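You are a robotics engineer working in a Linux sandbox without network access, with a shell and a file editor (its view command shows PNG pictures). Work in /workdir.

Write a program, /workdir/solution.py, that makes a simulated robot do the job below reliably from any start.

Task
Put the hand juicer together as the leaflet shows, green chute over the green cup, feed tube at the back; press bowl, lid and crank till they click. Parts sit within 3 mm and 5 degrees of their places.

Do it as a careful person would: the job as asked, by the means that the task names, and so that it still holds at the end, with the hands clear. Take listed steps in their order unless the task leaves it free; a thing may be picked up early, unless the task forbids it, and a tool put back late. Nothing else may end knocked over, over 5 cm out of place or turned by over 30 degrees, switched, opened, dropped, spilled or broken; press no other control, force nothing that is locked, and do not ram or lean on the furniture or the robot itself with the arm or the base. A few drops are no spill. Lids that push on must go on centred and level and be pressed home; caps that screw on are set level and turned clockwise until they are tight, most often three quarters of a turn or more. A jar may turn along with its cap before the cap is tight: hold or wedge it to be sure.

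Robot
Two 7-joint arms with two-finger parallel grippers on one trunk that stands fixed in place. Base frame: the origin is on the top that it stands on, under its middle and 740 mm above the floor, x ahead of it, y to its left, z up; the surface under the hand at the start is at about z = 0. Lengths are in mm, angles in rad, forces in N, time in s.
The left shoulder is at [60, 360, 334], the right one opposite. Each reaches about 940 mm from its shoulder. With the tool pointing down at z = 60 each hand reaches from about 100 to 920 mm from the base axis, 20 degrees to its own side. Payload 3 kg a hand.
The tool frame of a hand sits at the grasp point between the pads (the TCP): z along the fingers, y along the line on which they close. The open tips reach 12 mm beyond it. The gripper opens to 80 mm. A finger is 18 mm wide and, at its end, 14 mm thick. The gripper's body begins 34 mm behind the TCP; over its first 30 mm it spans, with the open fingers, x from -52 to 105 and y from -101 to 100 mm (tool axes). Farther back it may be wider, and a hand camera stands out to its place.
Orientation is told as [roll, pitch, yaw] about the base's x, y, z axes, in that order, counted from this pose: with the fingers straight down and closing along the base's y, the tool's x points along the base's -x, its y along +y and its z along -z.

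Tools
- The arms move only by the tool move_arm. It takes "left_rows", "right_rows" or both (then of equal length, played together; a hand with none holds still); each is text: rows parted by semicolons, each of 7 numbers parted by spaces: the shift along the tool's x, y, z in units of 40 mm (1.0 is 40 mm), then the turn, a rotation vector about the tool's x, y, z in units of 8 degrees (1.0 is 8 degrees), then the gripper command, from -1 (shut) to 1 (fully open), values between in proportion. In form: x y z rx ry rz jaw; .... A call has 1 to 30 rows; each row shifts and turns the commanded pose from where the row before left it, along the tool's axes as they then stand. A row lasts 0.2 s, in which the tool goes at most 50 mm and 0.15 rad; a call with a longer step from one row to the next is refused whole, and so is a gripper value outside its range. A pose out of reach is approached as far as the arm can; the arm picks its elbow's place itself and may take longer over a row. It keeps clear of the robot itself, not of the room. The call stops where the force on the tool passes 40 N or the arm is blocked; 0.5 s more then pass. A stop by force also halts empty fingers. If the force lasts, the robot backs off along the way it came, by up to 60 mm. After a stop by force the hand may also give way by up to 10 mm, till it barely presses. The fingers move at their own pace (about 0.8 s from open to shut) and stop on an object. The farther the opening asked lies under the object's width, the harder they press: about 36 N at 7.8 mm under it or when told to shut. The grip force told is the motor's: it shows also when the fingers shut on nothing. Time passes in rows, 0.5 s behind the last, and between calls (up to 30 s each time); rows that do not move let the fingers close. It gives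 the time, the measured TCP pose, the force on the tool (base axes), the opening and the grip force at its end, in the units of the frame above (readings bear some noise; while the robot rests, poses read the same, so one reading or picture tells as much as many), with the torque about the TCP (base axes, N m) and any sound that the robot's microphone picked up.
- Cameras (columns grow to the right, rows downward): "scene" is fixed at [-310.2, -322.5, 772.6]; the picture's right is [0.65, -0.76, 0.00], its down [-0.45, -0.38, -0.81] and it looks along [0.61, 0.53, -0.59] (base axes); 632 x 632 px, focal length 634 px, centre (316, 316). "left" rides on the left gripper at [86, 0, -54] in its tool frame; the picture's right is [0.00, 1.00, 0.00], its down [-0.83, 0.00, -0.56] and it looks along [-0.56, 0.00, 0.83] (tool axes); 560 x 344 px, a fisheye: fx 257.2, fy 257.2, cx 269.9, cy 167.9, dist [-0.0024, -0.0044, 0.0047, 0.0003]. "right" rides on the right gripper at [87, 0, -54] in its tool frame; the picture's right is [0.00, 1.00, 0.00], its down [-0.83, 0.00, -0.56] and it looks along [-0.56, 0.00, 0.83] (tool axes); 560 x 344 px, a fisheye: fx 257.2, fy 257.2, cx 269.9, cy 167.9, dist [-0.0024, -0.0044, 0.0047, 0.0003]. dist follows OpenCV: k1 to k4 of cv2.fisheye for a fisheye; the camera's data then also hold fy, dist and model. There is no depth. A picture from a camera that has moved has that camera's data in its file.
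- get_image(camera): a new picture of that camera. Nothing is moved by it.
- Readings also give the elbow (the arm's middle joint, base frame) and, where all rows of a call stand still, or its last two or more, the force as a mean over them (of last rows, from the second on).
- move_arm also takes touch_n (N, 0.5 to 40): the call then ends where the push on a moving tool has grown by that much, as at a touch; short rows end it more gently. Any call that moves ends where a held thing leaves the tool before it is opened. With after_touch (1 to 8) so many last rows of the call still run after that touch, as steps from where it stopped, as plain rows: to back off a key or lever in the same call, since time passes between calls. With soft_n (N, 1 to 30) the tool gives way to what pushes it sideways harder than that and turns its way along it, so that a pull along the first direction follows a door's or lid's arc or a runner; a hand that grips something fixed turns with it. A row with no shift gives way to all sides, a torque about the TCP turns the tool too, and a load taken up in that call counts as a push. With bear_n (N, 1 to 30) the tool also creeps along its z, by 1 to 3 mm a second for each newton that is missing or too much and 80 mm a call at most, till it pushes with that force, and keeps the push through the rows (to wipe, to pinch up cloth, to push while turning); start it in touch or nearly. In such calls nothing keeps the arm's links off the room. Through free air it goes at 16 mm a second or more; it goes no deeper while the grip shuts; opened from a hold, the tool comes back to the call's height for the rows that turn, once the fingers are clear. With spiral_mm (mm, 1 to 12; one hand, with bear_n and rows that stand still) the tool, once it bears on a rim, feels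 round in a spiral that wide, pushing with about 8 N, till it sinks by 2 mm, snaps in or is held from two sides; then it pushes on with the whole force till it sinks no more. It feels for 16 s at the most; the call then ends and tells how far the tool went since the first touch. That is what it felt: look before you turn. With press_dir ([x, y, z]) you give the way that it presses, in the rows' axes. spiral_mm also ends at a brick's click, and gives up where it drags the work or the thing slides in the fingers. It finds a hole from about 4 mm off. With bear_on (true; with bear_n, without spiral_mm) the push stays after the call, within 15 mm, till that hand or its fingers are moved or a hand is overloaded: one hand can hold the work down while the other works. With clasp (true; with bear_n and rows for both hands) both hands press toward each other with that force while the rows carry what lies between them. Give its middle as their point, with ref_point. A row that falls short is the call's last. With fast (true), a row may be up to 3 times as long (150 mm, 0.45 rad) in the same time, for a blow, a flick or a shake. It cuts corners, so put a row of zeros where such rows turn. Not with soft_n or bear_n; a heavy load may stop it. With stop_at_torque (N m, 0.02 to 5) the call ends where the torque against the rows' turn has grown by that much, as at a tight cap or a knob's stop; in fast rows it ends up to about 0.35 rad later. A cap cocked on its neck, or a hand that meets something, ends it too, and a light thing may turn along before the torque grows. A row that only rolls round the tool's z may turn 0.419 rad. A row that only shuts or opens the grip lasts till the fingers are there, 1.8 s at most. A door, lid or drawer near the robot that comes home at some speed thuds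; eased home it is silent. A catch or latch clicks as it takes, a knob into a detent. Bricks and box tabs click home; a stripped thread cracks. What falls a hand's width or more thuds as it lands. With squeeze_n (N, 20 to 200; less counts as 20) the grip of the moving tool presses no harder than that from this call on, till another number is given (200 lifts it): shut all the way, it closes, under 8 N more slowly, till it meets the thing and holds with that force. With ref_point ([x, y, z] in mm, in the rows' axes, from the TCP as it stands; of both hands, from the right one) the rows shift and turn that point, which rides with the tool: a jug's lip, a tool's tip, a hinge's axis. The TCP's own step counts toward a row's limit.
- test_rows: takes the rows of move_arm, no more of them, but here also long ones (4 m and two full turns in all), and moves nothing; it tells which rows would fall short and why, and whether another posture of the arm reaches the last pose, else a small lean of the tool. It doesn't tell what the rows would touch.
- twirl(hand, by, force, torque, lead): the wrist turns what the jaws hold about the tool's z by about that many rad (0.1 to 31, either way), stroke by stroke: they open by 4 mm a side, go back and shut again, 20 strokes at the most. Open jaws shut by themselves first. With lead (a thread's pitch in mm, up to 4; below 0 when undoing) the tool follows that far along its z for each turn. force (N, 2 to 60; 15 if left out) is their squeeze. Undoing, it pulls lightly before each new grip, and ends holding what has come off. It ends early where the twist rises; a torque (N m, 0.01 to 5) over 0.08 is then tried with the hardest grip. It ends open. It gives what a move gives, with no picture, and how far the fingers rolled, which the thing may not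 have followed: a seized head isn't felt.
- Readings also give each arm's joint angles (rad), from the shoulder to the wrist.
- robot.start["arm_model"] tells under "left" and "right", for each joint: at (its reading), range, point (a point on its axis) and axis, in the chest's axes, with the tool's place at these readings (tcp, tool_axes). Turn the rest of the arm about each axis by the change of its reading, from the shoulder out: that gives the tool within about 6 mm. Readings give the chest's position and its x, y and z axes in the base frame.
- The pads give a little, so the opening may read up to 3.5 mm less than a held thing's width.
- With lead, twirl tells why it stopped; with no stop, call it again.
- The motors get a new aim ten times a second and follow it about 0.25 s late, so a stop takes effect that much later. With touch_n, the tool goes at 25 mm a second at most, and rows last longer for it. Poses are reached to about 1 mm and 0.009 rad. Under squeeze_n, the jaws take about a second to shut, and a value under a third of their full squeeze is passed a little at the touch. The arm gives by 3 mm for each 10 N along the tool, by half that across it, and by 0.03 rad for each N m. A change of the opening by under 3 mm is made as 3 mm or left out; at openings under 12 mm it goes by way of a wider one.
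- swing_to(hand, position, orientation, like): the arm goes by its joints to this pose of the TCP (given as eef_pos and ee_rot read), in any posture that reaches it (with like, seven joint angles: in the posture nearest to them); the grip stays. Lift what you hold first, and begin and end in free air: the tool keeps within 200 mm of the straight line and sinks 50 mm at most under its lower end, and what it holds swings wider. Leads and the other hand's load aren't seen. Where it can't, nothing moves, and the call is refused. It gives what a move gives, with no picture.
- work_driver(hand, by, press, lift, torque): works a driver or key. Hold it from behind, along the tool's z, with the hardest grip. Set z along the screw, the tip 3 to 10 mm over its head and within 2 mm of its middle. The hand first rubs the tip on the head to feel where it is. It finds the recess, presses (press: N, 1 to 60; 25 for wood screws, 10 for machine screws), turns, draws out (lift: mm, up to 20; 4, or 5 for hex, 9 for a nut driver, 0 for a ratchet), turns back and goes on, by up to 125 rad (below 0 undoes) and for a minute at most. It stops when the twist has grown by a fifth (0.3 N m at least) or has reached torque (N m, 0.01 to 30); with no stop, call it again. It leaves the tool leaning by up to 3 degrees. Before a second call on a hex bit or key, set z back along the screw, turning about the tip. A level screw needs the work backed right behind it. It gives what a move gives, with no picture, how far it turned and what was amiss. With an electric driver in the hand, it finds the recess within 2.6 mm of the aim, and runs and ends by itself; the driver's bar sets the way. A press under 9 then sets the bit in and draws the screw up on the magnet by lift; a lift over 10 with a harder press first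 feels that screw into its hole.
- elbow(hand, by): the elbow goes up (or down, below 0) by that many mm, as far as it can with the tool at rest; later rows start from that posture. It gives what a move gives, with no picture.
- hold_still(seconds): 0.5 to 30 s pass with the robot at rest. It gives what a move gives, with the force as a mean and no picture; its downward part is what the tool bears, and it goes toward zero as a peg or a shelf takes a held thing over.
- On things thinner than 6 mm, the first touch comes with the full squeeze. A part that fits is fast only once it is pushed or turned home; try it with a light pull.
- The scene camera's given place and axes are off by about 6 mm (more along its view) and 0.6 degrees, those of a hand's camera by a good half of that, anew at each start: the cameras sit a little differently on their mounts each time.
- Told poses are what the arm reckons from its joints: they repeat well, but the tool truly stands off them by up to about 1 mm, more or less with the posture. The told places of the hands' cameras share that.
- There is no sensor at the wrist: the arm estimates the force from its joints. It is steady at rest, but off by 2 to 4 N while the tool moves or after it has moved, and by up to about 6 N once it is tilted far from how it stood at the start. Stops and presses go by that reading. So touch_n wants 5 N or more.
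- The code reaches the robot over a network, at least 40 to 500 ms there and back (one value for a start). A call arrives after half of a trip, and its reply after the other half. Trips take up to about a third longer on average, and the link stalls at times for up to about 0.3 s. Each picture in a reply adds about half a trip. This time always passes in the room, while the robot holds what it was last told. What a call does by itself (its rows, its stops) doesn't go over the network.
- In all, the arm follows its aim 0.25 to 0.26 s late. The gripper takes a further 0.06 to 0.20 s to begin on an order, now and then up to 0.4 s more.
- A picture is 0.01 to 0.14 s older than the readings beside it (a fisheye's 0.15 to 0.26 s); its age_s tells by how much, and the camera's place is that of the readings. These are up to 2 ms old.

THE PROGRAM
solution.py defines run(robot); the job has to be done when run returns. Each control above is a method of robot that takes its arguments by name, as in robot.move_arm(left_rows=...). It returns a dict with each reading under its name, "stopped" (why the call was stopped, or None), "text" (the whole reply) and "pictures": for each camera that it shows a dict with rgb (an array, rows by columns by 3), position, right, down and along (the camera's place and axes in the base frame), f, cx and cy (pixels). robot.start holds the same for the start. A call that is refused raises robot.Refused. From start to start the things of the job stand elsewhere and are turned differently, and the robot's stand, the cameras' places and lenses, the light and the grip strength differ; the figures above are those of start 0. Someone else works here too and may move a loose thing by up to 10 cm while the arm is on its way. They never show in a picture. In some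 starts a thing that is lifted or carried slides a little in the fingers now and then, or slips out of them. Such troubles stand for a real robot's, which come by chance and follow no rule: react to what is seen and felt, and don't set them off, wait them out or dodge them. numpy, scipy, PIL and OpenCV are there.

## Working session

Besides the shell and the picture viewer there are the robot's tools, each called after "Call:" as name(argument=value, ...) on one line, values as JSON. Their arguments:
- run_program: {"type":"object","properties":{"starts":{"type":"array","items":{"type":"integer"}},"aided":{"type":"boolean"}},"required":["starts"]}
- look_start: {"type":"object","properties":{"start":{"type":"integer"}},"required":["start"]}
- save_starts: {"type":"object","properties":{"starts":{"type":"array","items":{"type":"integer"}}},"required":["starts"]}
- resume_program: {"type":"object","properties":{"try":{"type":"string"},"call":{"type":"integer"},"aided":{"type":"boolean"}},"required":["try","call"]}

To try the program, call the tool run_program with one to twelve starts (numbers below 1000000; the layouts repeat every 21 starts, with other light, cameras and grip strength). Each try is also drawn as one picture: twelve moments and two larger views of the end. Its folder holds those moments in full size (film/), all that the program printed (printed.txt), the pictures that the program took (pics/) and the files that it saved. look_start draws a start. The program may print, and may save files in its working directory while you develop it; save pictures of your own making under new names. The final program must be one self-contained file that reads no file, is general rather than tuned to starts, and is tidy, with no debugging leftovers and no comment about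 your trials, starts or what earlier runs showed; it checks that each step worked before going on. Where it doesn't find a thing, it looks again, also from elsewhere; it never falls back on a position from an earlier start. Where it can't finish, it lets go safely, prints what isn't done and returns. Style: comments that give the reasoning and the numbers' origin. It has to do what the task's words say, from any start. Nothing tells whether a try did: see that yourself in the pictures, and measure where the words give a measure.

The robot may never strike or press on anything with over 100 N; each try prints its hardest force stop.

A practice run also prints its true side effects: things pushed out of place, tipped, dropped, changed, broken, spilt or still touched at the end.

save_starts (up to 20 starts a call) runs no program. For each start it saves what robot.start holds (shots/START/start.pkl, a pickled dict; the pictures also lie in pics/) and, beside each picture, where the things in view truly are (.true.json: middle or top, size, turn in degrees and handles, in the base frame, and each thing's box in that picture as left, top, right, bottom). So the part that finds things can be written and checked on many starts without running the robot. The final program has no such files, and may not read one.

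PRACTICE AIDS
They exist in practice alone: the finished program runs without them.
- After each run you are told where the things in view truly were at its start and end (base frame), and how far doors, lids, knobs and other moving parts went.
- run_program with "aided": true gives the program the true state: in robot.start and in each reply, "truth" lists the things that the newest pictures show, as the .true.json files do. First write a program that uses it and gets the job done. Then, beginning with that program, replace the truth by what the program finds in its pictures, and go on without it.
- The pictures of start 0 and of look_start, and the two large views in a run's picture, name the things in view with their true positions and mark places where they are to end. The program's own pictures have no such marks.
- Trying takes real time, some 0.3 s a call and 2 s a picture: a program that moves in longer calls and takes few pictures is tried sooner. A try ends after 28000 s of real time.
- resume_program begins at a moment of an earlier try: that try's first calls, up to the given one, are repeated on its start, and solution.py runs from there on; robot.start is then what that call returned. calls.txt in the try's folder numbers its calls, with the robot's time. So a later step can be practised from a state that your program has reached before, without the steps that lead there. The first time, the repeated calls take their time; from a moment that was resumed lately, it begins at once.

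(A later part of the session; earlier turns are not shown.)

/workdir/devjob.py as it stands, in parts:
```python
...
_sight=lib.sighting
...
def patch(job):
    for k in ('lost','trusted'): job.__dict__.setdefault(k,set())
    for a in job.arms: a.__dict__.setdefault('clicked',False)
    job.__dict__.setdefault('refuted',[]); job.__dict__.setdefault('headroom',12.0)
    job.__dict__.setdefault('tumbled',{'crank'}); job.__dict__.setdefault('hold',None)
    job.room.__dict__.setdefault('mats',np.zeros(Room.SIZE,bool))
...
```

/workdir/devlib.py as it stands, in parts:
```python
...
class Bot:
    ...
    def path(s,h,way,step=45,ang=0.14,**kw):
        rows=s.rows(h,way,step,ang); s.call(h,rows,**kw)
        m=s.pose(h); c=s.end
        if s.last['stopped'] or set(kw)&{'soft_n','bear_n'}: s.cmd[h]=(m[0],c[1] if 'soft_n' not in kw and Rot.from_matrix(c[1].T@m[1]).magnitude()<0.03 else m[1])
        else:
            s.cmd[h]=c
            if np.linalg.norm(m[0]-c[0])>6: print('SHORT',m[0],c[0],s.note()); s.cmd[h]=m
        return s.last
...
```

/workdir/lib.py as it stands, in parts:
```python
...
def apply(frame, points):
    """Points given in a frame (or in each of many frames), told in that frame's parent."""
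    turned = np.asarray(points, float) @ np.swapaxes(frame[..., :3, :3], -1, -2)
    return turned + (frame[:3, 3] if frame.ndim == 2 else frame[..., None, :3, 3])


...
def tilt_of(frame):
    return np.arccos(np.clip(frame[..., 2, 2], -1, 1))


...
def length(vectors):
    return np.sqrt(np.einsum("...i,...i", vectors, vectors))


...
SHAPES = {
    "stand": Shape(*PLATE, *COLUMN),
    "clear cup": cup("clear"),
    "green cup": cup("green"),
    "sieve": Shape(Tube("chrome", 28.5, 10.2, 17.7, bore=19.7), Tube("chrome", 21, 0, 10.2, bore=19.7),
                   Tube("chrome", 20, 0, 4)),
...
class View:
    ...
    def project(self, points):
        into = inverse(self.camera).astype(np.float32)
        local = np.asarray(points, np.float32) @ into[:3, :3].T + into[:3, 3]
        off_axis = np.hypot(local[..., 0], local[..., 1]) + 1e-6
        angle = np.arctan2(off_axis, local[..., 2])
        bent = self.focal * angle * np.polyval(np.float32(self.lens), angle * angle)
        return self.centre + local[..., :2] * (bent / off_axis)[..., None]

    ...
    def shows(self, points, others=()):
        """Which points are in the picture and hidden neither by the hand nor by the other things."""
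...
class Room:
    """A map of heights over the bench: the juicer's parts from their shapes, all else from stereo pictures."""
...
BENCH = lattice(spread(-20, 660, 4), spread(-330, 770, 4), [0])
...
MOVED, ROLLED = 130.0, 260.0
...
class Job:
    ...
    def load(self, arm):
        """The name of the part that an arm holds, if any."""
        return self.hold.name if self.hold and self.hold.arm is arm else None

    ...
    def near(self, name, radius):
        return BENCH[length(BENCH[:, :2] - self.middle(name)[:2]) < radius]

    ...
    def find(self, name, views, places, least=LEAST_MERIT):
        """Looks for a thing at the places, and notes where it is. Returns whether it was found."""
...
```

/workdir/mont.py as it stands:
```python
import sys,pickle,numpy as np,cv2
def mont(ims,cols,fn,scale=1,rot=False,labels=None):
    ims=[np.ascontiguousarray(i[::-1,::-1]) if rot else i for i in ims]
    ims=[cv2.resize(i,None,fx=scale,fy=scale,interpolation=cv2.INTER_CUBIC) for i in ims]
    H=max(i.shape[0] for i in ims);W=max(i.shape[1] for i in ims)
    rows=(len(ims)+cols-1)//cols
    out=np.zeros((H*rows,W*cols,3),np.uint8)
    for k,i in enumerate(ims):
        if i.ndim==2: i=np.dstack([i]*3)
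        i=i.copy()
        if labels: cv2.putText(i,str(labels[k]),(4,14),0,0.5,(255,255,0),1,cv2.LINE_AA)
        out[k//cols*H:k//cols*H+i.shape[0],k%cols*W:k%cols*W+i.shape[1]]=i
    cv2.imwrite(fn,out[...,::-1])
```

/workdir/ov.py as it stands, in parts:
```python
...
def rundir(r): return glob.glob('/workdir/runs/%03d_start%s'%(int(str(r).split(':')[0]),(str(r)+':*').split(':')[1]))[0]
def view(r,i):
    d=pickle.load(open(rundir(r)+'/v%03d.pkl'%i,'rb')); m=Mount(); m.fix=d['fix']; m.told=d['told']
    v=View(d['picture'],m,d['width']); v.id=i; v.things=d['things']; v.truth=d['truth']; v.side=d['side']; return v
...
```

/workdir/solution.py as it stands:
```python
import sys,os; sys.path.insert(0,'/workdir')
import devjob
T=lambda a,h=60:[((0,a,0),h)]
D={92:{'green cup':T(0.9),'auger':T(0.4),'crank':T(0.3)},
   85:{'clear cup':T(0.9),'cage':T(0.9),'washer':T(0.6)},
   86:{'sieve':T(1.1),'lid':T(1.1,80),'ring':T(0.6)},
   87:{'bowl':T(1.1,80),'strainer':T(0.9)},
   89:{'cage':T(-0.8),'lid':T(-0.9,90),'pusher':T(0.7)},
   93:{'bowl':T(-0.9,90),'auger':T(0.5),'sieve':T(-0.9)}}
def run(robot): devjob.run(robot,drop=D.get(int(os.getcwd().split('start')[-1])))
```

```bash
cd /workdir && cat src/h_plan*; cat devjob.py; cat ov.py; cat sm.py; cat tmp/st.py; cat ed.py; cat build.py
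```

```text
# ---------------------------------------------------------------------------------------------
# Grasps

FINGERTIPS = 12.0
# The fingers clear a part by half of this on each side as they come and go.
PLAY = 16.0
# The hand looks at a part from these heights above its grasp.
HIGH_LOOK, LOW_LOOK = 90.0, 40.0
# When a part is passed from hand to hand, they come and go this far along their fingers.
STANDOFF = 110.0
# A part that leans by more than this has fallen over.
FALLEN = 0.6
# What passing a part on is worth in awkwardness: as much as a hand that leans by 65 degrees.
RELAY = 2.0


@cache
def finger_points(opening):
    return Shape(*finger_boxes(opening)).cloud(4)


class Grip:
    """A way to hold a part: across width, at a point of its frame that may lie wall mm beside the given one.

    reach is how far the fingertips go past that point. yaws and pitches turn the tool within the part's
    frame, after the turn of roll about its x. gap is how far above its seat the part may be let go, and
    cost what speaks against this grip where another would do."""

    def __init__(self, width, point, reach=9.0, wall=0.0, gap=2.0, cost=0.0, roll=0.0,
                 yaws=spread(0, 2 * np.pi, 0.262)[1:], pitches=(0, 0.3, -0.3, 0.55, -0.55, 0.8, -0.8, 1.05, -1.05)):
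        self.width, self.gap, self.cost, self.roll = width, gap, cost, roll
        self.opening = min(width + PLAY, FULLY_OPEN)
        # The wide parts are thin-walled or of rubber, and get the lightest grip; the others get all of it.
        self.squeeze = 20 if width > 40 else 200
        families = [(pitch, side) for pitch in pitches for side in {wall, -wall}]
        # Where little room is left under the point, a leaning tool meets it with its pads' lowest corner.
        corner = 6 * (reach < 5 and not roll)
        spots = [(-corner * np.clip(np.sin(2 * pitch) / 0.8, -1, 1), 0, FINGERTIPS - reach) for pitch, _ in families]
        # In the tool's frame: the gripped point, with z along the gripped cylinder and y across the jaws.
        self.pivots = [pose(spot) @ inverse(tool_at((0, 0, 0), 0, pitch)) for (pitch, _), spot in zip(families, spots)]
        self.tools = np.array([[pose(point, (roll, 0, 0)) @ yawed(yaw) @ pose((0, side, 0)) @ inverse(pivot)
                                for yaw in yaws] for (_, side), pivot in zip(families, self.pivots)])

    def holds(self, width):
        """Whether the jaws have the part at this opening. The pads give by up to 3.5 mm."""
        return max(self.width - 5, 1) < width < self.width + 2.5


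ACROSS, ALONG = (0, np.pi), (np.pi / 2, -np.pi / 2)
# Held by its very rim, a cup leaves the hand more room above the column.
CUP_GRIPS = [Grip(53.5, (0, 0, 44)), Grip(53.8, (0, 0, 48), reach=3.7, cost=1)]
GRIPS = {
    "stand": [Grip(22, (0, 0, 91), reach=6)],
    "clear cup": CUP_GRIPS,
    "green cup": CUP_GRIPS,
    "sieve": [Grip(57, (0, 0, 13.5), reach=3.7)],
    # The fingertips come down on the column, or on the strainer's rim, before these two are home.
    "ring": [Grip(47, (0, 0, 1.9), reach=3.7, gap=4.5)],
    "washer": [Grip(27.5, (0, 0, 2.2), reach=3.7, gap=8)],
    # These two are too wide for the jaws and are pinched by their walls.
    "bowl": [Grip(3.3, (0, 0, 38), wall=40.5)],
    "cage": [Grip(3.3, (0, 0, 48), reach=3.7, wall=36)],
    "strainer": [Grip(57.5, (0, 0, 58), reach=3.7)],
    "auger": [Grip(12, (0, 0, 70), reach=7)],
    "lid": [Grip(37, (0, TUBE_OFFSET, 46))],
    "pusher": [Grip(36, (0, 0, 24.5), reach=3.7)],
    # By its knob, with the hub out to the side, where the hand's camera sees it best.
    "crank": [Grip(22, (KNOB_REACH, 0, 49), reach=6.5, yaws=ALONG, pitches=spread(-0.6, 0.6, 0.15))],
}


def from_below(width, point, **options):
    return Grip(width, point, pitches=spread(1.05, 2 * np.pi - 1.05, 0.262), **options)


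def by_faces(width, point, **options):
    return Grip(width, point, roll=np.pi / 2, yaws=ACROSS, pitches=spread(0, 2 * np.pi, 0.175)[1:], **options)


# A fallen part is taken from above however it lies, in a way that leaves room for the other hand's grip.
FALLEN_GRIPS = {
    "clear cup": [from_below(50, (0, 0, 12))],
    "green cup": [from_below(50, (0, 0, 12))],
    "sieve": [from_below(42, (0, 0, 4), reach=3.7)],
    "bowl": [from_below(26, (58, 0, 7), yaws=ACROSS), by_faces(46.3, (0, 0, 23.2), reach=-26)],
    "cage": [from_below(3.3, (0, 0, 4), reach=3.7, wall=36), by_faces(52, (0, 0, 26), reach=-24)],
    "strainer": [from_below(52, (0, 0, 12))],
    "auger": [from_below(38.5, (0, 0, 26))],
    "lid": [from_below(3.3, (0, 0, 7), wall=44.1), by_faces(31.9, (0, 0, 16), reach=-30)],
    "pusher": [from_below(28.8, (0, 0, 6))],
    # The shallower grips are for a crank that lies partly on the draining board.
    "crank": [by_faces(5.2, (28, 0, 26.6), reach=6.5), by_faces(5.2, (28, 0, 26.6), reach=0.5, cost=2),
              from_below(14.6, (0, 0, 10), reach=5.5, yaws=ALONG, cost=0.5),
              from_below(14.6, (0, 0, 9), reach=2.5, yaws=ALONG, cost=2)],
}
# Presses are planned like grasps: the fingertips come down on the bowl's rim, on the lid to both sides
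# of its middle, and, shut, on the crank's hub.
PRESSES = {name: Grip(opening - PLAY, (0, 0, top + 3), reach=0, pitches=(0, 0.3, -0.3))
           for name, opening, top in (("bowl", 72, 46.3), ("lid", 50, 31.9), ("crank", 0, 30.9))}


def above_table(tools, opening):
    """Tool poses raised, by 5 mm at the most, till the fingertips clear the table."""
    lowest = apply(tools, lattice((-9, 9), np.array([-1, 1]) * (opening / 2 + 14), [FINGERTIPS]))[..., 2].min(-1)
    return shifted(tools, np.clip(1.2 - lowest, 0, 5)[..., None] * UP)


def kinship(tools, other):
    """From 1 for tool poses that are like another down to 0 for those some 60 mm to its side or 0.8 rad off."""
    turns = length(rotvec((inverse(other) @ tools).reshape(-1, 4, 4))).reshape(tools.shape[:-2])
    return np.exp(-length((tools - other)[..., :3, 3] / (40, 40, 200)) ** 2 - (turns / 0.5) ** 2)


def effort(room, maps, arm, tools, opening, meeting=False):
    """How awkward it is for an arm to come down to each of many poses or, at a meeting of the hands, to
    come in from its own side."""
    flat, own_side = tools.reshape(-1, 4, 4), np.sign(arm.kinematics.shoulder[1])
    lean = tilt_of(flat @ FINGERS_DOWN)
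    if meeting:
        inward = -own_side * flat[:, 1, 2]
        costs, starts = np.where((inward > -0.05) & (lean < 1.9), 1 - inward, np.inf), drawn_back(flat, STANDOFF)
    else:
        # The right arm waits ahead of its own foot, where the left one can't come close.
        near_other = np.maximum(-60 - flat[:, 1, 3], 0) / 100 * (arm.side == "left")
        # A camera that looks out level can't judge how far off things are.
        low_camera = 8 * np.maximum(np.arccos(-flat[:, 2, :3] @ unit(np.array([-0.56, 0, 0.83]))) - 1.15, 0)
        costs = np.where(lean < 1.5, lean * (0.6 + lean) + near_other + low_camera, np.inf)
        starts = shifted(flat, HIGH_LOOK * UP)
    usable = np.flatnonzero(np.isfinite(costs))
    for stage in (starts, flat):
        if not len(usable):
            return costs.reshape(tools.shape[:-2])
        angles, strain = arm.kinematics.solve(stage[usable])
        costs[usable] += strain / 2
        usable, angles = usable[np.isfinite(strain)], angles[np.isfinite(strain)]
    costs[usable] += room.crowding(maps, apply(flat[usable], finger_points(opening)), arm.kinematics.hull(angles))
    # Each further mishap at a pose counts for less, or a few of them would bar all that is near it.
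    costs += 3 * np.sqrt(sum(kinship(flat, snag) ** 2 for snag in arm.snags))
    return costs.reshape(tools.shape[:-2])


class Spot:
    """A pose of a part, and how awkward each grasp is there for each arm: to take the part or, with
    leaving, to let it go. things stands in for the room's, if they will lie elsewhere by then."""

    def __init__(self, room, arms, name, frame, leaving=False, grips=None, things=None):
        self.room, self.name, self.frame, self.leaving = room, name, frame, leaving
        self.is_seat = self.is_held = False
        self.fallen_grips = FALLEN_GRIPS.get(name, []) if tilt_of(frame) > FALLEN else []
        heights, cloud = room.heights(name, things), apply(frame, room.clouds[name])
        self.maps = room.widened(heights if leaving else np.maximum(heights, room.tops(cloud)))
        # How high above its place the part has to start, to be clear of what it goes onto or into.
        self.entry = room.depth(self.maps[1], cloud)
        self.costs = {(arm, grip): grip.cost / 2 + effort(room, self.maps, arm, self.tools(grip), grip.opening)
                      for arm in arms for grip in grips or GRIPS[name] + self.fallen_grips}

    @property
    def cost(self):
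        return min(costs.min() for costs in self.costs.values())

    def tools(self, grip):
        return shifted(above_table(self.frame @ grip.tools, grip.opening), self.leaving * grip.gap * UP)

    def holds(self, count):
        """The least awkward grasps with each arm and grip."""
        return [Hold(self, arm, grip, pick) for (arm, grip), costs in self.costs.items()
                for pick in sorted(map(tuple, np.argwhere(np.isfinite(costs))), key=costs.__getitem__)[:count]]


class Hold:
    """One grasp of a part at a spot. pick is its family and its yaw among the grip's tool poses."""

    def __init__(self, spot, arm, grip, pick):
        self.spot, self.arm, self.grip, self.pick = spot, arm, grip, pick
        self.name, self.cost = spot.name, spot.costs[arm, grip][pick]
        # The tool's pose in the part's frame, and the gripped point's in the tool's.
        self.local, self.pivot = grip.tools[pick], grip.pivots[pick[0]]

    @property
    def tool(self):
        return self.spot.tools(self.grip)[self.pick]

    def strike(self):
        """Rules this grasp out, and puts its like off."""
        costs = self.spot.costs[self.arm, self.grip]
        costs += 0.7 * kinship(self.spot.tools(self.grip), self.tool)
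        costs[self.pick] = np.inf

    def taken(self):
        """The spot as it is once the part is in the hand: only this grasp is left."""
        spot = copy.copy(self.spot)
        costs = np.full(self.grip.tools.shape[:2], np.inf)
        costs[self.pick] = 0
        spot.costs, spot.is_held = {(self.arm, self.grip): costs}, True
        return spot

    def swivelled(self, local):
        """The hold that is most like a given pose of the tool in the part's frame."""
        turns = length(rotvec(inverse(local) @ self.grip.tools[:, self.pick[1]]))
        apart = turns + length((self.grip.tools[:, self.pick[1]] - local)[:, :3, 3]) / 100
        if apart[self.pick[0]] < apart.min() + 0.1:
            return self
        return Hold(self.spot, self.arm, self.grip, (apart.argmin(), self.pick[1]))

    def brushes(self, other):
        """Whether this hand, coming or going along its open fingers, would brush the part or a hand that holds it."""
        ends = np.array([self.local, drawn_back(self.local, STANDOFF)])
        fingers, solids = finger_points(self.grip.opening), finger_boxes(other.grip.width) + BODY_SOLIDS
        for points, margin in ((fingers, 3.5), (BODY, 10)):
            lines = apply(inverse(other.local) @ ends, points)
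            if any(solid.blocks(*lines, -margin).any() for solid in solids):
                return True
        return SHAPES[self.name].hides(*apply(ends, np.vstack([fingers, BODY])), -1).any()


@cache
def offers(arm):
    """Unstrained tool poses over the middle of the bench, in which an arm may hold a part out to the other."""
    random = np.random.default_rng(0)
    tools = poses(random.uniform((280, -80, 260), (450, 120, 420), (12000, 3)), Rotation.random(12000, 0).as_rotvec())
    tools = tools[(tools[:, 1, 2] * np.sign(arm.kinematics.shoulder[1]) < -0.3) & (tools[:, 2, 2] < 0.3)]
    return tools[arm.kinematics.solve(tools)[1] < 2.5]


class Carry:
    """The best way to get a part from one spot to another: its first and last holds. A round part may be
    turned on its way. A fallen part may be passed on in mid air: then offer is the first hand's pose
    there, and passed the hold that the other takes."""

    def __init__(self, start, goal, busy_arm=None):
        self.cost, self.passed = np.inf, None
        for arm, grip in (key for key in start.costs if key in goal.costs):
            # A change of arms takes time, so it has to be worth something.
            totals = start.costs[arm, grip][:, :, None] + goal.costs[arm, grip][:, None] + 0.4 * (arm is not busy_arm)
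            if start.name in CORES or grip.roll:
                totals = np.where(np.eye(totals.shape[1], dtype=bool), totals, np.inf)
            if totals.min() < self.cost:
                family, first, last = np.unravel_index(totals.argmin(), totals.shape)
                self.first, self.last = Hold(start, arm, grip, (family, first)), Hold(goal, arm, grip, (family, last))
                self.cost = totals.min()
        if start.fallen_grips and not (goal.fallen_grips or start.is_held):
            for first, passed, last in itertools.islice(self.relays(start, goal), 60):
                if self.meet(first, passed):
                    self.first, self.passed, self.last, self.cost = first, passed, last, first.cost + last.cost + RELAY
                    break

    def relays(self, start, goal):
        """The holds with which two hands can have the part at once, the best first, so long as they beat one hand."""
        pairs = [(first, last) for first in start.holds(6) for last in goal.holds(50)
                 if first.grip in start.fallen_grips and first.arm is not last.arm
                 and first.cost + last.cost + RELAY < self.cost]
        tried = set()
        for first, last in sorted(pairs, key=lambda pair: pair[0].cost + pair[1].cost):
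            family, yaw = last.pick
            for yaw in [yaw] if goal.name in CORES else range(0, last.grip.tools.shape[1], 2):
                if (key := (first, last.grip, family, yaw)) not in tried and len(tried) < 1500:
                    tried.add(key)
                    passed = Hold(goal, last.arm, last.grip, (family, yaw))
                    if not (passed.brushes(first) or first.brushes(passed)):
                        yield first, passed, last

    def meet(self, first, passed):
        """Looks for an offer that suits both arms. Returns whether there is one."""
        arms, spot, frames = (first.arm, passed.arm), first.spot, offers(first.arm) @ inverse(first.local)
        tools = np.array([frames @ first.local, frames @ passed.local])
        # The part's weight would swivel it between the second hand's pads, unless it hangs straight down.
        costs = 0.5 * tilt_of(frames) + 2 * np.abs((np.cross(frames[:, :3, 2], UP) * tools[1, :, :3, 1]).sum(1))
        for arm, own in zip(arms[::-1], tools[::-1]):
            costs[costs < 5] += effort(spot.room, spot.maps, arm, own[costs < 5], FULLY_OPEN, meeting=True)
        for index in np.argsort(costs)[:min((costs < 5).sum(), 8)]:
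            hulls = [arm.kinematics.hull(arm.kinematics.solve(own[[index]])[0])[0] for arm, own in zip(arms, tools)]
            if all(KDTree(one).query(other[len(BODY):])[0].min() > 45 for one, other in (hulls, hulls[::-1])):
                self.offer = tools[0, index]
                return True
        return False


"""dev wrapper: logs, saves views and state"""
import sys,pickle,time,os,traceback
sys.path.insert(0,'/workdir')
import lib
from lib import *
from data import NAMES
LOG=open('log.txt','a')
def log(*a): print(*a,file=LOG,flush=True)
f1=lambda a,n=1: ' '.join('%.*f'%(n,x) for x in np.ravel(a))
class Spy:
    def __init__(s,robot,n=0): s.r=robot; s.n=n; s.start=robot.start; s.Refused=robot.Refused; s.truth={NAMES.get(t['name'],t['name']):t for t in robot.start.get('truth') or []}; s.pics=0; s.swings=0; s.clock=0
    def __getattr__(s,k):
        if k.startswith('__'): raise AttributeError(k)
        def call(**kw):
            s.n+=1
            try: r=getattr(s.r,k)(**kw)
            except s.Refused as e:
                log('      REFUSED #%d'%s.n,k,f1(kw.get('position',[]),0),str(e)[:100]); raise
            s.clock=r.get('clock',s.clock)
            for t in r.get('truth') or []: s.truth[NAMES.get(t['name'],t['name'])]=t
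            if k=='move_arm':
                h='left' if 'left_rows' in kw else 'right'; o={a:b for a,b in kw.items() if not a.endswith('rows') and a!='press_dir'}
                if o or r['stopped'] or 'heard' in r or any('leant' in a or 'of reach' in a for a in r): log('      #%d t%.0f'%(s.n,s.clock),h[0],o,'pos',f1(r[h+'_eef_pos']),'F',f1(r[h+'_ft_force']),'w %.1f'%r[h+'_width'],(r['stopped'] or '').replace('the force on the tool changed by as much as was asked','TOUCH').split('; the comm')[0][:150],r.get('heard',''),[a for a in r if 'reach' in a or 'leant' in a or 'spiral' in a or 'sank' in a])
            if k=='swing_to':
                h=kw['hand']; q=np.array(r[h+'_joint angles']); dq=np.abs(q-kw['like']).max(); s.swings+=1
                if r['stopped'] or dq>0.35 or 'heard' in r: log('      #%d t%.0f swing'%(s.n,s.clock),h[0],f1(kw['position'],0),'dq %.2f'%dq,'w %.1f'%r[h+'_width'],(r['stopped'] or '')[:120],r.get('heard',''),'swung')
            if k=='test_rows' and any('fall short' in a for a in r): log('      #%d test:'%s.n,r['text'][:200].replace('\n',' / '))
            return r
        return call
def true_frame(spy,n):
    t=spy.truth.get(n)
    if not t: return None
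    s=SHAPES[n]; f=yawed(np.radians(t['yaw']),t['centre'])
    return shifted(f,-f[:3,:3]@(s.middle if n in('bowl','crank') else s.middle*(0,0,1)))
def err(spy,n,frame):
    T=true_frame(spy,n)
    if T is None: return ''
    if n=='crank' or tilt_of(frame)>0.3: return 'err '+f1(apply(frame,SHAPES[n].middle)-spy.truth[n]['centre'])
    return 'err '+f1((frame-T)[:3,3])+(' y%.1f'%np.degrees(wrap(yaw_of(frame)-yaw_of(T))) if n in CORES else '')
SPY=[None]; JOB=[None]; VIEWS=[]; LAST=[0,0]; DROP={}
_look=Arm.look
def look(arm):
    v=_look(arm); k=len(VIEWS); v.id=k; VIEWS.append(1)
    pickle.dump(dict(picture={a:b for a,b in v.picture.items()},width=v.width,side=arm.side,fix=arm.mount.fix,told=arm.mount.told,things=dict(JOB[0].things),truth=dict(SPY[0].truth)),open('v%03d.pkl'%k,'wb'))
    return v
Arm.look=look
_Fit=Fit.__init__
def fit_init(s,views,shape,frame,sigmas,axes=None,others=(),carried=False):
    _Fit(s,views,shape,frame,sigmas,axes,others,carried)
    who=sys._getframe(1).f_code.co_name
    if who in('<listcomp>','<genexpr>'): who=sys._getframe(2).f_code.co_name
    if who not in('sighting','fit_near') or sys._getframe(2).f_code.co_name=='locate_juicer' or sys._getframe(3).f_code.co_name=='locate_juicer': log('    fit',who,[getattr(v,'id','') for v in views],'score %.2f shown %.2f'%(s.score,s.shown),'step',f1(s.step[:3]),'/',f1(np.degrees(s.step[3:])))
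Fit.__init__=fit_init
_sight=lib.sighting
def sight(views,name,frame,*a,**k):
    f=_sight(views,name,frame,*a,**k); LAST[1]=f.score if f.merit>LAST[0] else LAST[1]; LAST[0]=max(LAST[0],f.merit)
    who=sys._getframe(1).f_code.co_name
    if len(views)<4 and who not in('find','<listcomp>') and (who!='mind_neighbours' or f.merit<0.2): log('    sight',sys._getframe(1).f_code.co_name,name,[v.id for v in views],'merit %.2f score %.2f'%(f.merit,f.score),'at',f1(f.frame[:3,3]),'step',f1(f.step[:3]),err(SPY[0],name,f.frame))
    return f
lib.sighting=sight
class DevJob(Job):
    def save(s,tag):
        spy=SPY[0]
        for a in s.arms: a.robot=None
        R=s.arms[0].readings; R.pop('pictures',None)
        pl=s.room.places; s.room.places=None; s.held=None
        pickle.dump((s,spy.n,spy.truth),open('state_%s.pkl'%tag.replace(' ','_'),'wb')); s.room.places=pl
        for a in s.arms: a.robot=spy
    def begin(s):
        super().begin()
        for n in SHAPES: log('  found',n,f1(s.things[n][:3,3],0),err(SPY[0],n,s.things[n]))
    def clear_the_way(s):
        log('== clear call %d t%.0f real %.0f'%(SPY[0].n,SPY[0].clock,time.time()-T0)); s.save('clear%d'%SPY[0].n); return super().clear_the_way()
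    def find(s,name,views,places,*a):
        t=time.time(); LAST[0]=0; r=super().find(name,views,places,*a)
        if len(views)<16 or len(VIEWS)>18: log('  refind',name,[v.id for v in views][-2:],r,*([f1(s.things[name][:3,3],0),'tilt %.1f'%tilt_of(s.things[name]),err(SPY[0],name,s.things[name]),'m%.2f/%.2f'%tuple(LAST)] if r else []),'%.0fs'%(time.time()-t))
        LAST[0]=0
        return r
    def put(s,last):
        if DROP.get(last.name) and last.spot.is_seat:
            a=last.arm; turn,h=DROP[last.name].pop(0); log('  DROPPING',last.name)
            a.move(shifted(a.aim,h*UP)); a.move(a.aim@pose(turn=turn)); a.grip(80); a.play([[0]*6]*5); a.grip(0)
            raise Setback('dropped on purpose')
        return super().put(last)
    def assemble(s,name,*a):
        log('== %s call %d t%.0f real %.0f'%(name,SPY[0].n,SPY[0].clock,time.time()-T0)); s.save(name+'' if not os.path.exists('state_%s.pkl'%name.replace(' ','_')) else name+str(SPY[0].n)); return super().assemble(name,*a)
    def plan(s,*a,**k):
        t=time.time(); c=super().plan(*a,**k)
        if c:
            n=c.first.name; g=GRIPS[n]+FALLEN_GRIPS.get(n,[])
            log('  plan',n,c.first.arm.side,'grip',(str(g.index(c.first.grip))+'relay'*bool(c.passed)) if c.first.grip in g else 'press','cost %.1f'%c.cost,'lean',f1([tilt_of(h.tool@FINGERS_DOWN) for h in (c.first,c.last)],2),'to',f1(c.last.spot.frame[:3,3],0))
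        else: log('  no plan')
        return c
    def in_hand(s):
        v=super().in_hand(); log('    held',err(SPY[0],s.hold.name,v.tool@s.held),'stand',err(SPY[0],'stand',s.things['stand'])); return v
    def unpeg(s,before):
        log('  unpeg tilt %.3f blue %.3f'%(np.arcsin(s.things['crank'][2,0]),before.share_of('blue'))); return super().unpeg(before)
    def sits(s,name,*a,**k):
        try:
            r=super().sits(name,*a,**k)
            if not r: log('  !! NOT SITTING')
            return r
        finally:
            A,B=true_frame(SPY[0],'stand'),true_frame(SPY[0],name)
            if A is not None and B is not None: m=inverse(A@pose(SEATS[name]))@B; log('    TRUE miss',f1(m[:3,3]),'y%.1f'%np.degrees(yaw_of(m)) if name in CORES else '','stand',err(SPY[0],'stand',s.things['stand']))
_si=Setback.__init__
def si(s,*a): Exception.__init__(s,*a); log('  !!',*a)
Setback.__init__=si
T0=time.time()
def patch(job):
    for k in ('lost','trusted'): job.__dict__.setdefault(k,set())
    for a in job.arms: a.__dict__.setdefault('clicked',False)
    job.__dict__.setdefault('refuted',[]); job.__dict__.setdefault('headroom',12.0)
    job.__dict__.setdefault('tumbled',{'crank'}); job.__dict__.setdefault('hold',None)
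    job.room.__dict__.setdefault('mats',np.zeros(Room.SIZE,bool))
def run(robot,state=None,clear=False,drop=None):
    DROP.update(drop or {})
    spy=SPY[0]=Spy(robot)
    if state:
        job,spy.n,truth=pickle.load(open(state,'rb')); spy.truth={**truth,**spy.truth}; JOB[0]=job
        job.room.places=Room([]).places
        for a in job.arms:
            a.robot=spy; a.readings.update(robot.start); a.aim=a.tool; a.snags=getattr(a,'snags',[])
        job.begin=lambda:None
        if 'state_clear' not in state or 'clear_cup' in state and not clear: job.clear_the_way=lambda:None
        patch(job)
        if isinstance(job.seated,list): job.seated={n:pose(SEATS[n]) for n in job.seated}
        DevJob.save=lambda s,t:None
    else: job=JOB[0]=DevJob(spy)
    lib.Job=lambda robot:job
    try: lib.run(spy)
    except Exception: log(traceback.format_exc()); print(traceback.format_exc()[-600:])
    log('end t%.0f real %.0f swings %d'%(spy.clock,time.time()-T0,spy.swings))
"""ov.py run ids [names] : overlay of the things as known at the NEXT view"""
import sys,pickle,glob,os
sys.path.insert(0,'/workdir')
from lib import *
from mont import mont
def rundir(r): return glob.glob('/workdir/runs/%03d_start%s'%(int(str(r).split(':')[0]),(str(r)+':*').split(':')[1]))[0]
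def view(r,i):
    d=pickle.load(open(rundir(r)+'/v%03d.pkl'%i,'rb')); m=Mount(); m.fix=d['fix']; m.told=d['told']
    v=View(d['picture'],m,d['width']); v.id=i; v.things=d['things']; v.truth=d['truth']; v.side=d['side']; return v
def draw(v,items,k=1.5,every=3):
    im=cv2.resize(v.rgb,None,fx=k,fy=k,interpolation=cv2.INTER_CUBIC)
    for s,f in items:
        for q in Trace(v,s,f,1,[o for o in items if o[1] is not f]).pixels[::every]: cv2.circle(im,tuple(((q+0.5)*k).astype(int)),0,(255,0,0))
    return im
if __name__=='__main__':
    r=sys.argv[1]; ids=list(map(int,sys.argv[2].split(','))); k=float(sys.argv[3]) if len(sys.argv)>3 else 1.2; ims=[]
    for i in ids:
        v=view(r,i); th=view(r,i+1).things if os.path.exists(rundir(r)+'/v%03d.pkl'%(i+1)) else v.things
        ims.append(draw(v,[(SHAPES[n],f) for n,f in th.items()],k))
    mont(ims,2 if k>1 else 3,'/workdir/tmp/o.png',1,labels=list(map(str,ids)))
"""sm.py run... : compact summary of log.txt"""
import sys,re,glob
for d in [d for r in sys.argv[1:] for d in sorted(glob.glob('/workdir/runs/%03d_start%s'%(int(r.split(':')[0]),(r+':*').split(':')[1])))]:
    out=[]; cur=d[14:]+':'; hand=[]
    for l in open(d+'/log.txt'):
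        l=l.strip(); w=l.split()
        if not l: continue
        if l.startswith('=='): out.append(cur); m=re.match(r'== (.*) call (\d+)',l); cur='%s#%s'%(m[1][:7],m[2])
        elif l.startswith('found'):
            e=[abs(float(x)) for x in l.split('err')[1].split()[:2]] if 'err' in l else [0]
            if max(e)>4: cur+=' '+l
        elif l.startswith('plan'):
            m=re.match(r'plan (.*) (left|right) grip (\w+) cost (\S+) lean (\S+) (\S+) to (.*)',l)
            if m[3]!='press': cur+=' %s%s%s %.1f/%.1f'%('' if cur.startswith(m[1][:7]) else '['+m[1]+' to '+m[7]+']',m[2][0].upper(),m[3].strip('0'),float(m[5]),float(m[6]))
        elif l.startswith('sight'):
            m=float(l.split('merit')[1].split()[0])
            if m<0.36: cur+=' m%s%.2f(v%s)'%(w[2][:4] if 'neigh' in l else '',m,re.search(r'(\d+)\]',l)[1])
        elif l.startswith('fit in_hand'):
            hand.append((float(w[4]),l.split('step')[1].strip(),w[2]))
        elif l.startswith('held'):
            b=max(hand); e=[float(x) for x in w[2:5]] if len(w)>5 and w[1]=='err' else [0]
            if b[0]>hand[0][0]+0.08: cur+=' SLID%s(%.2f>%.2f #%d)'%(b[2],hand[0][0],b[0],hand.index(b))
            elif hand[0][0]<0.5: cur+=' hand%s%.2f'%(hand[0][2],hand[0][0])
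            if max(map(abs,e))>3.5: cur+=' HERR%s'%e
            hand=[]
        elif l.startswith('fit'):
            s=float(l.split('score')[1].split()[0])
            tag=' %s%s'%(w[1][:4],w[2])
            if (s<0.5 or (w[1]=='calibrate' and s<0.8)) and tag not in cur: cur+=tag+'%.2f'%s
        elif l.startswith('TRUE'):
            v=[float(x.lstrip('y')) for x in l.split('stand')[0].split()[2:]]
            if max(map(abs,v[:2]))>1.6 or (len(v)>3 and abs(v[3])>1.5): cur+=' MISS%s'%v
        elif l.startswith('!!'): cur+=' !!'+l[3:]
        elif l.startswith('#'):
            if 'test:' in l: cur+=' t'
            elif 'spiral' in l: cur+=' spiral'+w[0]
            elif 'snap' in l: cur+=' snap'
            elif 'TOUCH' not in l and ('stopped' in l or not l.endswith('  []')): cur+=' <%s %s>'%(w[0],l.split(' w ')[1][:140])
        elif l.startswith('held'): pass
        elif l.startswith('refind'): cur+=' {'+l+'}'
        else: cur+=' {'+l[:110]+'}'
    t=' | '.join(out+[cur]); t=re.sub(r'( t){4,}',lambda m:' t*%d'%(len(m[0])//2),t); t=re.sub(r'( \{no plan\}){3,}',lambda m:' np*%d'%(len(m[0])//10),t)
    t=t.replace('(the readings are from after the stop)','').replace('the force on the tool passed its limit at','FORCE').replace('it found no way there; nothing moved','').replace(' approached as far as the arm can','')
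    print(t)
import sys,os; sys.path.insert(0,'/workdir')
os.chdir('/workdir/tmp')
from devjob import *
def state(r,tag):
    import ov
    job,n,truth=pickle.load(open(ov.rundir(r)+'/state_%s.pkl'%tag,'rb')); job.room.places=Room([]).places
    patch(job); return job,truth
def showmap(job,fn='/workdir/tmp/o.png',k=1.3):
    h=job.room.heights(); im=cv2.applyColorMap(np.uint8(np.clip(h*1.0+ (h>0)*40,0,255)),cv2.COLORMAP_JET); im[h==0]=(60,60,60); im[(h==0)&job.room.bare]=(130,130,130)
    im=cv2.resize(im[::-1,::-1],None,fx=k,fy=k,interpolation=cv2.INTER_NEAREST); cv2.imwrite(fn,im)
def sub(f,a,b):
    f='/workdir/'+f; t=open(f).read(); assert t.count(a)==1,(f,a,t.count(a)); open(f,'w').write(t.replace(a,b))
def cut(f,a,b,new=''):
    f='/workdir/'+f; t=open(f).read(); assert t.count(a)==1,(f,a,t.count(a)); i=t.index(a); j=t.index(b,i) if b else len(t); open(f,'w').write(t[:i]+new+t[j:])
import glob,sys
def text(): return ''.join(open(f).read() for f in sorted(glob.glob('/workdir/src/*.py'))).rstrip()+'\n'
if __name__=='__main__':
    t=text(); open('/workdir/lib.py','w').write(t)
    if len(sys.argv)>1 and sys.argv[1]=='final': open('/workdir/solution.py','w').write(t)
```

```bash
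cd /workdir && python3 - <<'E'
import ov,glob,os
v=ov.view('30:87',21)
print(v.truth['clear cup']); print(v.things['clear cup'].round(2))
v=ov.view('30:92',63); print(v.truth['auger'])
for r in ('29:76','29:71','29:83','30:85','30:86','30:87','30:89','30:92','30:93'):
    d=ov.rundir(r); print(r,[os.path.basename(f)[6:-4] for f in sorted(glob.glob(d+'/state*'),key=os.path.getmtime)][:30])
    for l in open(d+'/log.txt'):
        if 'refind' in l: print('    ',l.strip())
E
```

```text
{'name': 'clear juice cup', 'centre': [310.0, -107.0, 26.0], 'size': [54.0, 53.0, 52.0], 'yaw': -99.0, 'tilt': 180, 'foot_top_z': [0.0, 52.0]}
[[ 9.9000e-01 -1.4000e-01 -0.0000e+00  3.8733e+02]
 [ 1.4000e-01  9.9000e-01  1.0000e-02 -6.5160e+01]
 [ 0.0000e+00 -1.0000e-02  1.0000e+00  1.2512e+02]
 [ 0.0000e+00  0.0000e+00  0.0000e+00  1.0000e+00]]
{'name': 'brown auger', 'centre': [227.0, 61.0, 19.0], 'size': [39.0, 39.0, 95.0], 'yaw': 1.0, 'tilt': 90, 'foot_top_z': [-8.0, 47.0]}
29:76 ['clear83', 'clear_cup', 'green_cup', 'sieve', 'ring', 'bowl', 'cage', 'strainer', 'strainer280', 'strainer369', 'auger', 'washer', 'lid', 'pusher', 'pusher550', 'pusher605', 'crank', 'crank669', 'crank677']
     refind strainer [48, 49] True 630 -140 15 tilt 0.5 err 567.5 -26.0 15.1 m0.59 7s
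     refind strainer [50, 51] False 7s
     refind strainer [68, 69] True 90 -89 25 tilt 1.5 err -0.5 -0.7 -0.1 m0.39 21s
     refind pusher [93] True 19 -140 -0 tilt 0.0 err 0.1 -0.8 0.6 m0.54 1s
     refind pusher [96, 97] True 119 -170 32 tilt 3.1 err 1.6 1.3 -0.4 m0.48 4s
     refind crank [104, 105] True 499 -45 13 tilt 1.6 err 1.4 0.8 -2.1 m0.48 8s
     refind crank [106, 107] True 497 -45 19 tilt 1.7 err 0.0 0.7 -0.7 m0.42 8s
29:71 ['clear83', 'clear_cup', 'green_cup', 'green_cup140', 'green_cup153', 'green_cup161', 'green_cup210', 'green_cup260', 'green_cup308', 'green_cup321']
     refind green cup [25, 26] True 397 -195 50 tilt 3.0 err 2.8 -2.8 -1.7 m0.55 3s
29:83 ['clear83', 'clear_cup', 'green_cup', 'sieve', 'ring', 'ring186', 'ring209', 'ring232', 'bowl', 'cage', 'strainer', 'auger', 'washer', 'lid', 'pusher', 'crank']
     refind ring [39] True 298 136 97 tilt 0.2 err -0.4 0.6 5.0 m0.60 2s
30:85 ['clear83', 'clear142', 'clear_cup', 'clear_cup232', 'clear_cup245', 'green_cup', 'sieve', 'ring', 'bowl', 'cage', 'cage476', 'strainer', 'auger', 'washer', 'washer606', 'washer614', 'lid', 'pusher', 'crank']
     refind crank [23] True 171 -2 12 tilt 1.8 err 1.6 -0.2 2.7 m0.46/0.62 2s
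     refind clear cup [32, 33] True 289 64 25 tilt 1.5 err -23.1 135.3 -0.0 m0.46/0.55 5s
     refind clear cup [34, 35] True 299 -68 24 tilt 1.5 err 1.5 0.6 -1.0 m0.50/0.61 6s
     refind cage [66, 67] True 239 364 -0 tilt 0.0 err 0.4 1.3 -0.1 m0.39/0.63 5s
     refind washer [84, 85] True 426 -26 0 tilt 0.3 err 1.0 0.4 0.6 m0.44/0.81 2s
     refind washer [86, 87] True 426 -25 0 tilt 0.0 err 1.4 1.2 0.3 m0.40/0.81 2s
30:86 ['clear83', 'clear_cup', 'green_cup', 'sieve', 'sieve164', 'ring', 'ring219', 'bowl', 'bowl276', 'cage', 'strainer', 'auger', 'washer', 'washer524', 'lid', 'lid583', 'pusher', 'pusher645', 'crank']
     refind sieve [30, 31] True 364 -208 0 tilt 0.0 err 1.0 -1.2 -0.1 m0.63/0.79 4s
     refind ring [39, 40] True 493 102 19 tilt 0.3 err 0.4 -1.7 -0.0 m0.62/0.82 2s
     refind bowl [48, 49] True 511 309 -0 tilt 0.0 err -1.0 0.8 -0.1 y-0.5 m0.41/0.54 5s
     refind lid [92, 93] True 397 305 1 tilt 0.0 err 1.1 -0.7 0.2 y-1.2 m0.50/0.64 5s
     refind pusher [101] False 0s
     refind pusher [102, 103] True 404 -187 0 tilt 0.0 err -0.2 -0.7 1.0 m0.56/0.69 1s
30:87 ['clear82', 'clear_cup', 'clear_cup108', 'clear_cup120', 'clear_cup134', 'clear_cup154', 'clear_cup168', 'clear_cup185', 'clear_cup233']
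     refind clear cup [20, 21] True 278 22 35 tilt 1.7 err -57.2 125.4 5.4 m0.34/0.39 4s
     refind clear cup [22] True 185 45 41 tilt 1.5 err -151.2 154.3 16.1 m0.41/0.60 2s
     refind clear cup [23] True 151 46 46 tilt 3.1 err -157.7 153.3 -6.0 m0.44/0.74 2s
     refind clear cup [26] True 65 61 56 tilt 2.8 err -235.3 167.8 6.0 m0.42/0.55 2s
     refind clear cup [27, 28] True 103 -83 24 tilt 1.7 err -228.0 38.5 -4.9 m0.30/0.38 3s
     refind crank [34] True 161 -65 11 tilt 1.8 err -0.8 1.5 -1.5 m0.52/0.69 2s
     refind clear cup [35] True 161 11 34 tilt 1.3 err -152.7 142.5 14.9 m0.30/0.45 3s
30:89 ['clear82', 'clear_cup', 'clear_cup179', 'clear_cup192', 'clear_cup200', 'clear_cup214', 'clear_cup234', 'clear_cup248', 'clear_cup265']
     refind clear cup [18] True 361 -99 -0 tilt 0.0 err 0.0 -0.4 -0.4 m0.33/0.44 1s
     refind clear cup [18] True 361 -99 -0 tilt 0.0 err -0.0 -0.5 -0.3 m0.33/0.45 1s
     refind clear cup [19, 20] False 1s
     refind clear cup [37, 38] True 498 -72 24 tilt 1.5 err 162.6 24.0 -0.3 m0.35/0.40 16s
     refind clear cup [39] True 572 -23 27 tilt 1.7 err 216.0 50.4 -1.4 m0.36/0.57 3s
     refind clear cup [40, 41] True 366 -10 52 tilt 2.8 err -4.1 87.9 2.1 m0.57/0.67 7s
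     refind clear cup [44] True 359 0 44 tilt 3.0 err -3.5 97.5 -7.5 m0.55/0.88 2s
     refind clear cup [45] True 344 3 53 tilt 3.0 err -14.9 100.0 1.2 m0.46/0.90 2s
     refind clear cup [47] True 300 7 44 tilt 1.6 err -34.9 106.6 16.8 m0.44/0.56 2s
30:92 ['clear83', 'clear_cup', 'green_cup', 'green_cup125', 'green_cup133', 'green_cup164', 'sieve', 'ring', 'bowl', 'cage', 'strainer', 'auger', 'auger481', 'auger570', 'auger659', 'auger748', 'auger837', 'auger926', 'auger1015']
     refind green cup [25] True 404 -80 -1 tilt 0.0 err -1.4 1.6 -1.4 m0.37/0.68 0s
     refind green cup [28, 29] True 388 -87 21 tilt 1.3 err -0.9 -1.4 -1.7 m0.56/0.70 3s
     refind auger [62, 63] False 5s
     refind auger [80, 81] True 563 16 19 tilt 1.6 err 329.4 -91.8 -0.1 m0.19/0.29 17s
     refind auger [82, 83] False 5s
     refind auger [100, 101] True 575 -33 32 tilt 1.6 err 336.7 -139.5 13.4 m0.18/0.28 14s
     refind auger [102, 103] False 5s
     refind auger [120, 121] True 576 -30 33 tilt 1.6 err 337.2 -137.2 14.3 m0.18/0.29 14s
     refind auger [122, 123] False 5s
     refind auger [140, 141] True 561 15 19 tilt 1.6 err 333.1 -93.2 0.1 m0.19/0.30 13s
     refind auger [142, 143] False 4s
     refind auger [160, 161] True 558 -34 34 tilt 1.9 err 332.9 -140.1 0.0 m0.20/0.30 16s
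     refind auger [162, 163] False 5s
     refind auger [180, 181] True 560 -34 19 tilt 1.6 err 332.3 -141.9 0.3 m0.20/0.31 13s
     refind auger [182, 183] False 4s
     refind auger [200, 201] True 560 -34 28 tilt 1.6 err 331.1 -141.9 9.3 m0.21/0.33 13s
30:93 ['clear82', 'clear_cup', 'green_cup', 'sieve', 'sieve195', 'ring', 'ring254', 'bowl', 'bowl314', 'cage', 'strainer', 'auger', 'auger434', 'washer', 'washer498', 'washer516', 'lid', 'pusher', 'crank', 'crank629', 'crank643', 'crank658', 'crank667']
     refind sieve [30, 31] True 150 -227 -0 tilt 0.0 err -3.7 -2.2 -0.6 m0.60/0.81 3s
     refind bowl [47, 48] True 443 283 0 tilt 0.0 err 0.1 -1.7 0.4 y0.0 m0.46/0.61 4s
     refind auger [65, 66] True 93 -102 19 tilt 1.6 err 1.6 -1.5 0.4 m0.28/0.49 5s
     refind crank [91, 92] True 424 -18 17 tilt 1.6 err 1.1 -0.1 0.9 m0.51/0.67 5s
     refind crank [97, 98] True 424 -18 16 tilt 1.6 err 1.0 -0.1 0.1 m0.50/0.67 6s
```

```bash
cd /workdir && cat > tmp/fb.py <<'E'
"""finder benchmark on saved views"""
import sys,os,glob,time
sys.path.insert(0,'/workdir'); sys.path.insert(0,'/workdir/tmp')
import pickle,numpy as np,lib,ov
from lib import *
import devjob
CASES=[('29:76','strainer',[48,49]),('29:76','strainer',list(range(50,70))),('29:76','pusher',[96,97]),('29:76','crank',[104,105]),('29:71','green cup',[25,26]),('29:83','ring',[39]),
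('30:85','clear cup',[32,33]),('30:85','clear cup',[34,35]),('30:85','cage',[66,67]),('30:85','washer',[84,85]),
('30:86','sieve',[30,31]),('30:86','ring',[39,40]),('30:86','bowl',[48,49]),('30:86','lid',[92,93]),('30:86','pusher',[102,103]),
('30:87','clear cup',[20,21]),('30:87','clear cup',[27,28]),('30:89','clear cup',[19,20]),('30:89','clear cup',list(range(19,39))),('30:89','clear cup',[40,41]),
('30:92','green cup',[28,29]),('30:92','auger',[62,63]),('30:92','auger',list(range(62,82))),('30:92','auger',[82,83]),
('30:93','sieve',[30,31]),('30:93','bowl',[47,48]),('30:93','auger',[65,66]),('30:93','crank',[91,92])]
def setup(r,name,ids):
    d=ov.rundir(r); job=pickle.load(open(sorted(glob.glob(d+'/state_clear8*'))[0],'rb'))[0]; job.room.places=Room([]).places; devjob.patch(job)
    views=[ov.view(r,i) for i in ids]; job.things.update(views[-1].things); job.lost={name}; job.tumbled={name,'crank'}
    t=views[-1].truth[name]; return job,views,t
FITS=[]
def sight(views,name,frame,*a,**k):
    f=devjob._sight(views,name,frame,*a,**k); FITS.append(f); return f
lib.sighting=sight
def case(k):
    r,name,ids=CASES[k]; job,views,t=setup(r,name,ids); FITS.clear(); t0=time.time()
    places=BENCH if len(ids)>8 else job.near(name,ROLLED)
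    ok=Job.find(job,name,views,places,0.0); S=SHAPES[name]
    e=lambda fr: length(apply(fr,S.middle)-t['centre'])
    good=[f for f in FITS if e(f.frame)<9]; bad=[f for f in FITS if e(f.frame)>=25]
    show=lambda fs: (lambda f:'%.2f/%.2f t%.1f @%s'%(f.merit,f.score,tilt_of(f.frame),apply(f.frame,S.middle).round().astype(int).tolist()))(max(fs,key=lambda f:f.merit)) if fs else '-'
    seen=sum(v.shows(np.array([t['centre']]))[0] for v in views)
    return '%2d %s %-9s %s n%d/%d tilt%3d %s true %s | false %s %.0fs'%(k,r,name,ids[0],seen,len(ids),t.get('tilt',0),'OK ' if ok and e(job.things[name])<9 else 'BAD',show(good),show(bad),time.time()-t0)
if __name__=='__main__':
    from multiprocessing import Pool
    cv2.setNumThreads(1)
    ks=list(map(int,sys.argv[1:])) or range(len(CASES))
    with Pool(2) as p:
        for l in p.imap(case,ks): print(l,flush=True)
E
python3 build.py; OMP_NUM_THREADS=1 OPENBLAS_NUM_THREADS=1 python3 tmp/fb.py
```

```text
 0 29:76 strainer  48 n0/2 tilt 86 BAD true - | false 0.34/0.51 t0.5 @[643, -141, 42] 5s
 1 29:76 strainer  50 n8/20 tilt 86 BAD true - | false 0.20/0.32 t1.5 @[523, -286, 28] 17s
 2 29:76 pusher    96 n2/2 tilt180 OK  true 0.48/0.62 t3.1 @[119, -170, 16] | false 0.05/0.14 t1.6 @[141, -150, 18] 4s
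 3 29:76 crank     104 n2/2 tilt 97 OK  true 0.38/0.55 t1.6 @[525, -1, 15] | false 0.30/0.37 t0.7 @[539, -40, 21] 6s
 4 29:71 green cup 25 n2/2 tilt  0 OK  true 0.55/0.71 t3.0 @[399, -196, 24] | false 0.21/0.55 t2.7 @[354, 15, 31] 3s
 5 29:83 ring      39 n1/1 tilt 21 BAD true 0.15/0.53 t0.2 @[298, 136, 99] | false 0.16/0.72 t0.6 @[121, 297, 17] 1s
 6 30:85 clear cup 32 n2/2 tilt 87 BAD true 0.36/0.43 t1.2 @[314, -48, 23] | false 0.46/0.55 t1.5 @[287, 89, 26] 4s
 7 30:85 clear cup 34 n2/2 tilt 87 OK  true 0.50/0.61 t1.5 @[311, -45, 25] | false 0.41/0.50 t2.8 @[191, 105, 26] 5s
 8 30:85 cage      66 n2/2 tilt  0 OK  true 0.39/0.63 t0.0 @[239, 364, 26] | false 0.13/0.37 t0.7 @[242, 347, 70] 5s
 9 30:85 washer    84 n2/2 tilt  0 OK  true 0.44/0.81 t0.3 @[426, -25, 3] | false 0.19/0.36 t0.3 @[482, 56, 29] 2s
10 30:86 sieve     30 n2/2 tilt  0 OK  true 0.63/0.79 t0.0 @[364, -208, 9] | false 0.27/0.33 t0.0 @[253, -276, 9] 4s
11 30:86 ring      39 n2/2 tilt 13 OK  true 0.62/0.82 t0.3 @[494, 103, 21] | false 0.10/0.26 t0.4 @[479, 100, 60] 2s
12 30:86 bowl      48 n2/2 tilt  0 OK  true 0.41/0.54 t0.0 @[512, 307, 23] | false 0.16/0.24 t0.7 @[354, 146, 45] 7s
13 30:86 lid       92 n2/2 tilt  0 OK  true 0.50/0.64 t0.0 @[397, 305, 26] | false 0.20/0.25 t2.4 @[563, 141, 63] 5s
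14 30:86 pusher    102 n2/2 tilt  0 OK  true 0.54/0.67 t0.0 @[404, -186, 16] | false 0.27/0.41 t2.3 @[344, -32, 32] 4s
15 30:87 clear cup 20 n2/2 tilt180 BAD true - | false 0.34/0.39 t1.7 @[253, 18, 31] 6s
16 30:87 clear cup 27 n2/2 tilt180 BAD true - | false 0.30/0.38 t1.7 @[82, -69, 21] 5s
17 30:89 clear cup 19 n2/2 tilt  0 OK  true 0.40/0.49 t3.0 @[360, -99, 28] | false 0.34/0.41 t1.9 @[450, -128, 24] 5s
18 30:89 clear cup 19 n16/20 tilt  0 OK  true 0.35/0.40 t0.0 @[361, -99, 26] | false 0.23/0.28 t1.5 @[524, -74, 26] 16s
19 30:89 clear cup 40 n2/2 tilt  0 OK  true 0.57/0.67 t0.0 @[361, -102, 26] | false 0.31/0.54 t2.8 @[357, -11, 28] 5s
20 30:92 green cup 28 n2/2 tilt 76 OK  true 0.56/0.70 t1.3 @[413, -87, 28] | false 0.20/0.29 t1.5 @[416, -51, 25] 3s
21 30:92 auger     62 n2/2 tilt 90 BAD true - | false 0.25/0.44 t2.8 @[346, 192, 59] 4s
22 30:92 auger     62 n17/20 tilt 90 BAD true - | false 0.19/0.30 t1.6 @[557, -31, 19] 12s
23 30:92 auger     82 n2/2 tilt 90 BAD true - | false 0.21/0.30 t1.6 @[392, -5, 19] 4s
24 30:93 sieve     30 n2/2 tilt  0 OK  true 0.60/0.81 t0.0 @[150, -227, 8] | false 0.22/0.33 t0.3 @[249, -267, 37] 5s
25 30:93 bowl      47 n2/2 tilt  0 OK  true 0.46/0.61 t0.0 @[441, 283, 23] | false 0.25/0.36 t1.6 @[576, 155, 45] 6s
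26 30:93 auger     65 n2/2 tilt 90 OK  true 0.28/0.49 t1.6 @[106, -147, 19] | false 0.25/0.37 t2.6 @[186, 75, 53] 3s
27 30:93 crank     91 n2/2 tilt 90 OK  true 0.51/0.67 t1.6 @[466, 11, 19] | false 0.34/0.43 t0.3 @[570, -81, 35] 6s
```

```bash
cd /workdir && python3 - <<'E'
import ov,cv2,numpy as np
from mont import mont
from lib import *
ims=[]
for r,i,n in (('30:87',20,'clear cup'),('30:87',21,'clear cup'),('30:89',19,'clear cup'),('30:85',32,'clear cup'),('30:92',62,'auger'),('30:92',63,'auger'),('30:92',82,'auger'),('30:93',65,'auger')):
    v=ov.view(r,i); p=v.project(np.array([v.truth[n]['centre']]))[0].astype(int)
    im=np.pad(v.rgb,((60,60),(60,60),(0,0)))[p[1]:p[1]+120,p[0]:p[0]+120]
    ims.append(cv2.resize(im,None,fx=3,fy=3,interpolation=cv2.INTER_CUBIC))
mont(ims,4,'/workdir/tmp/o.png',1)
E
```

```text
(no output)
```

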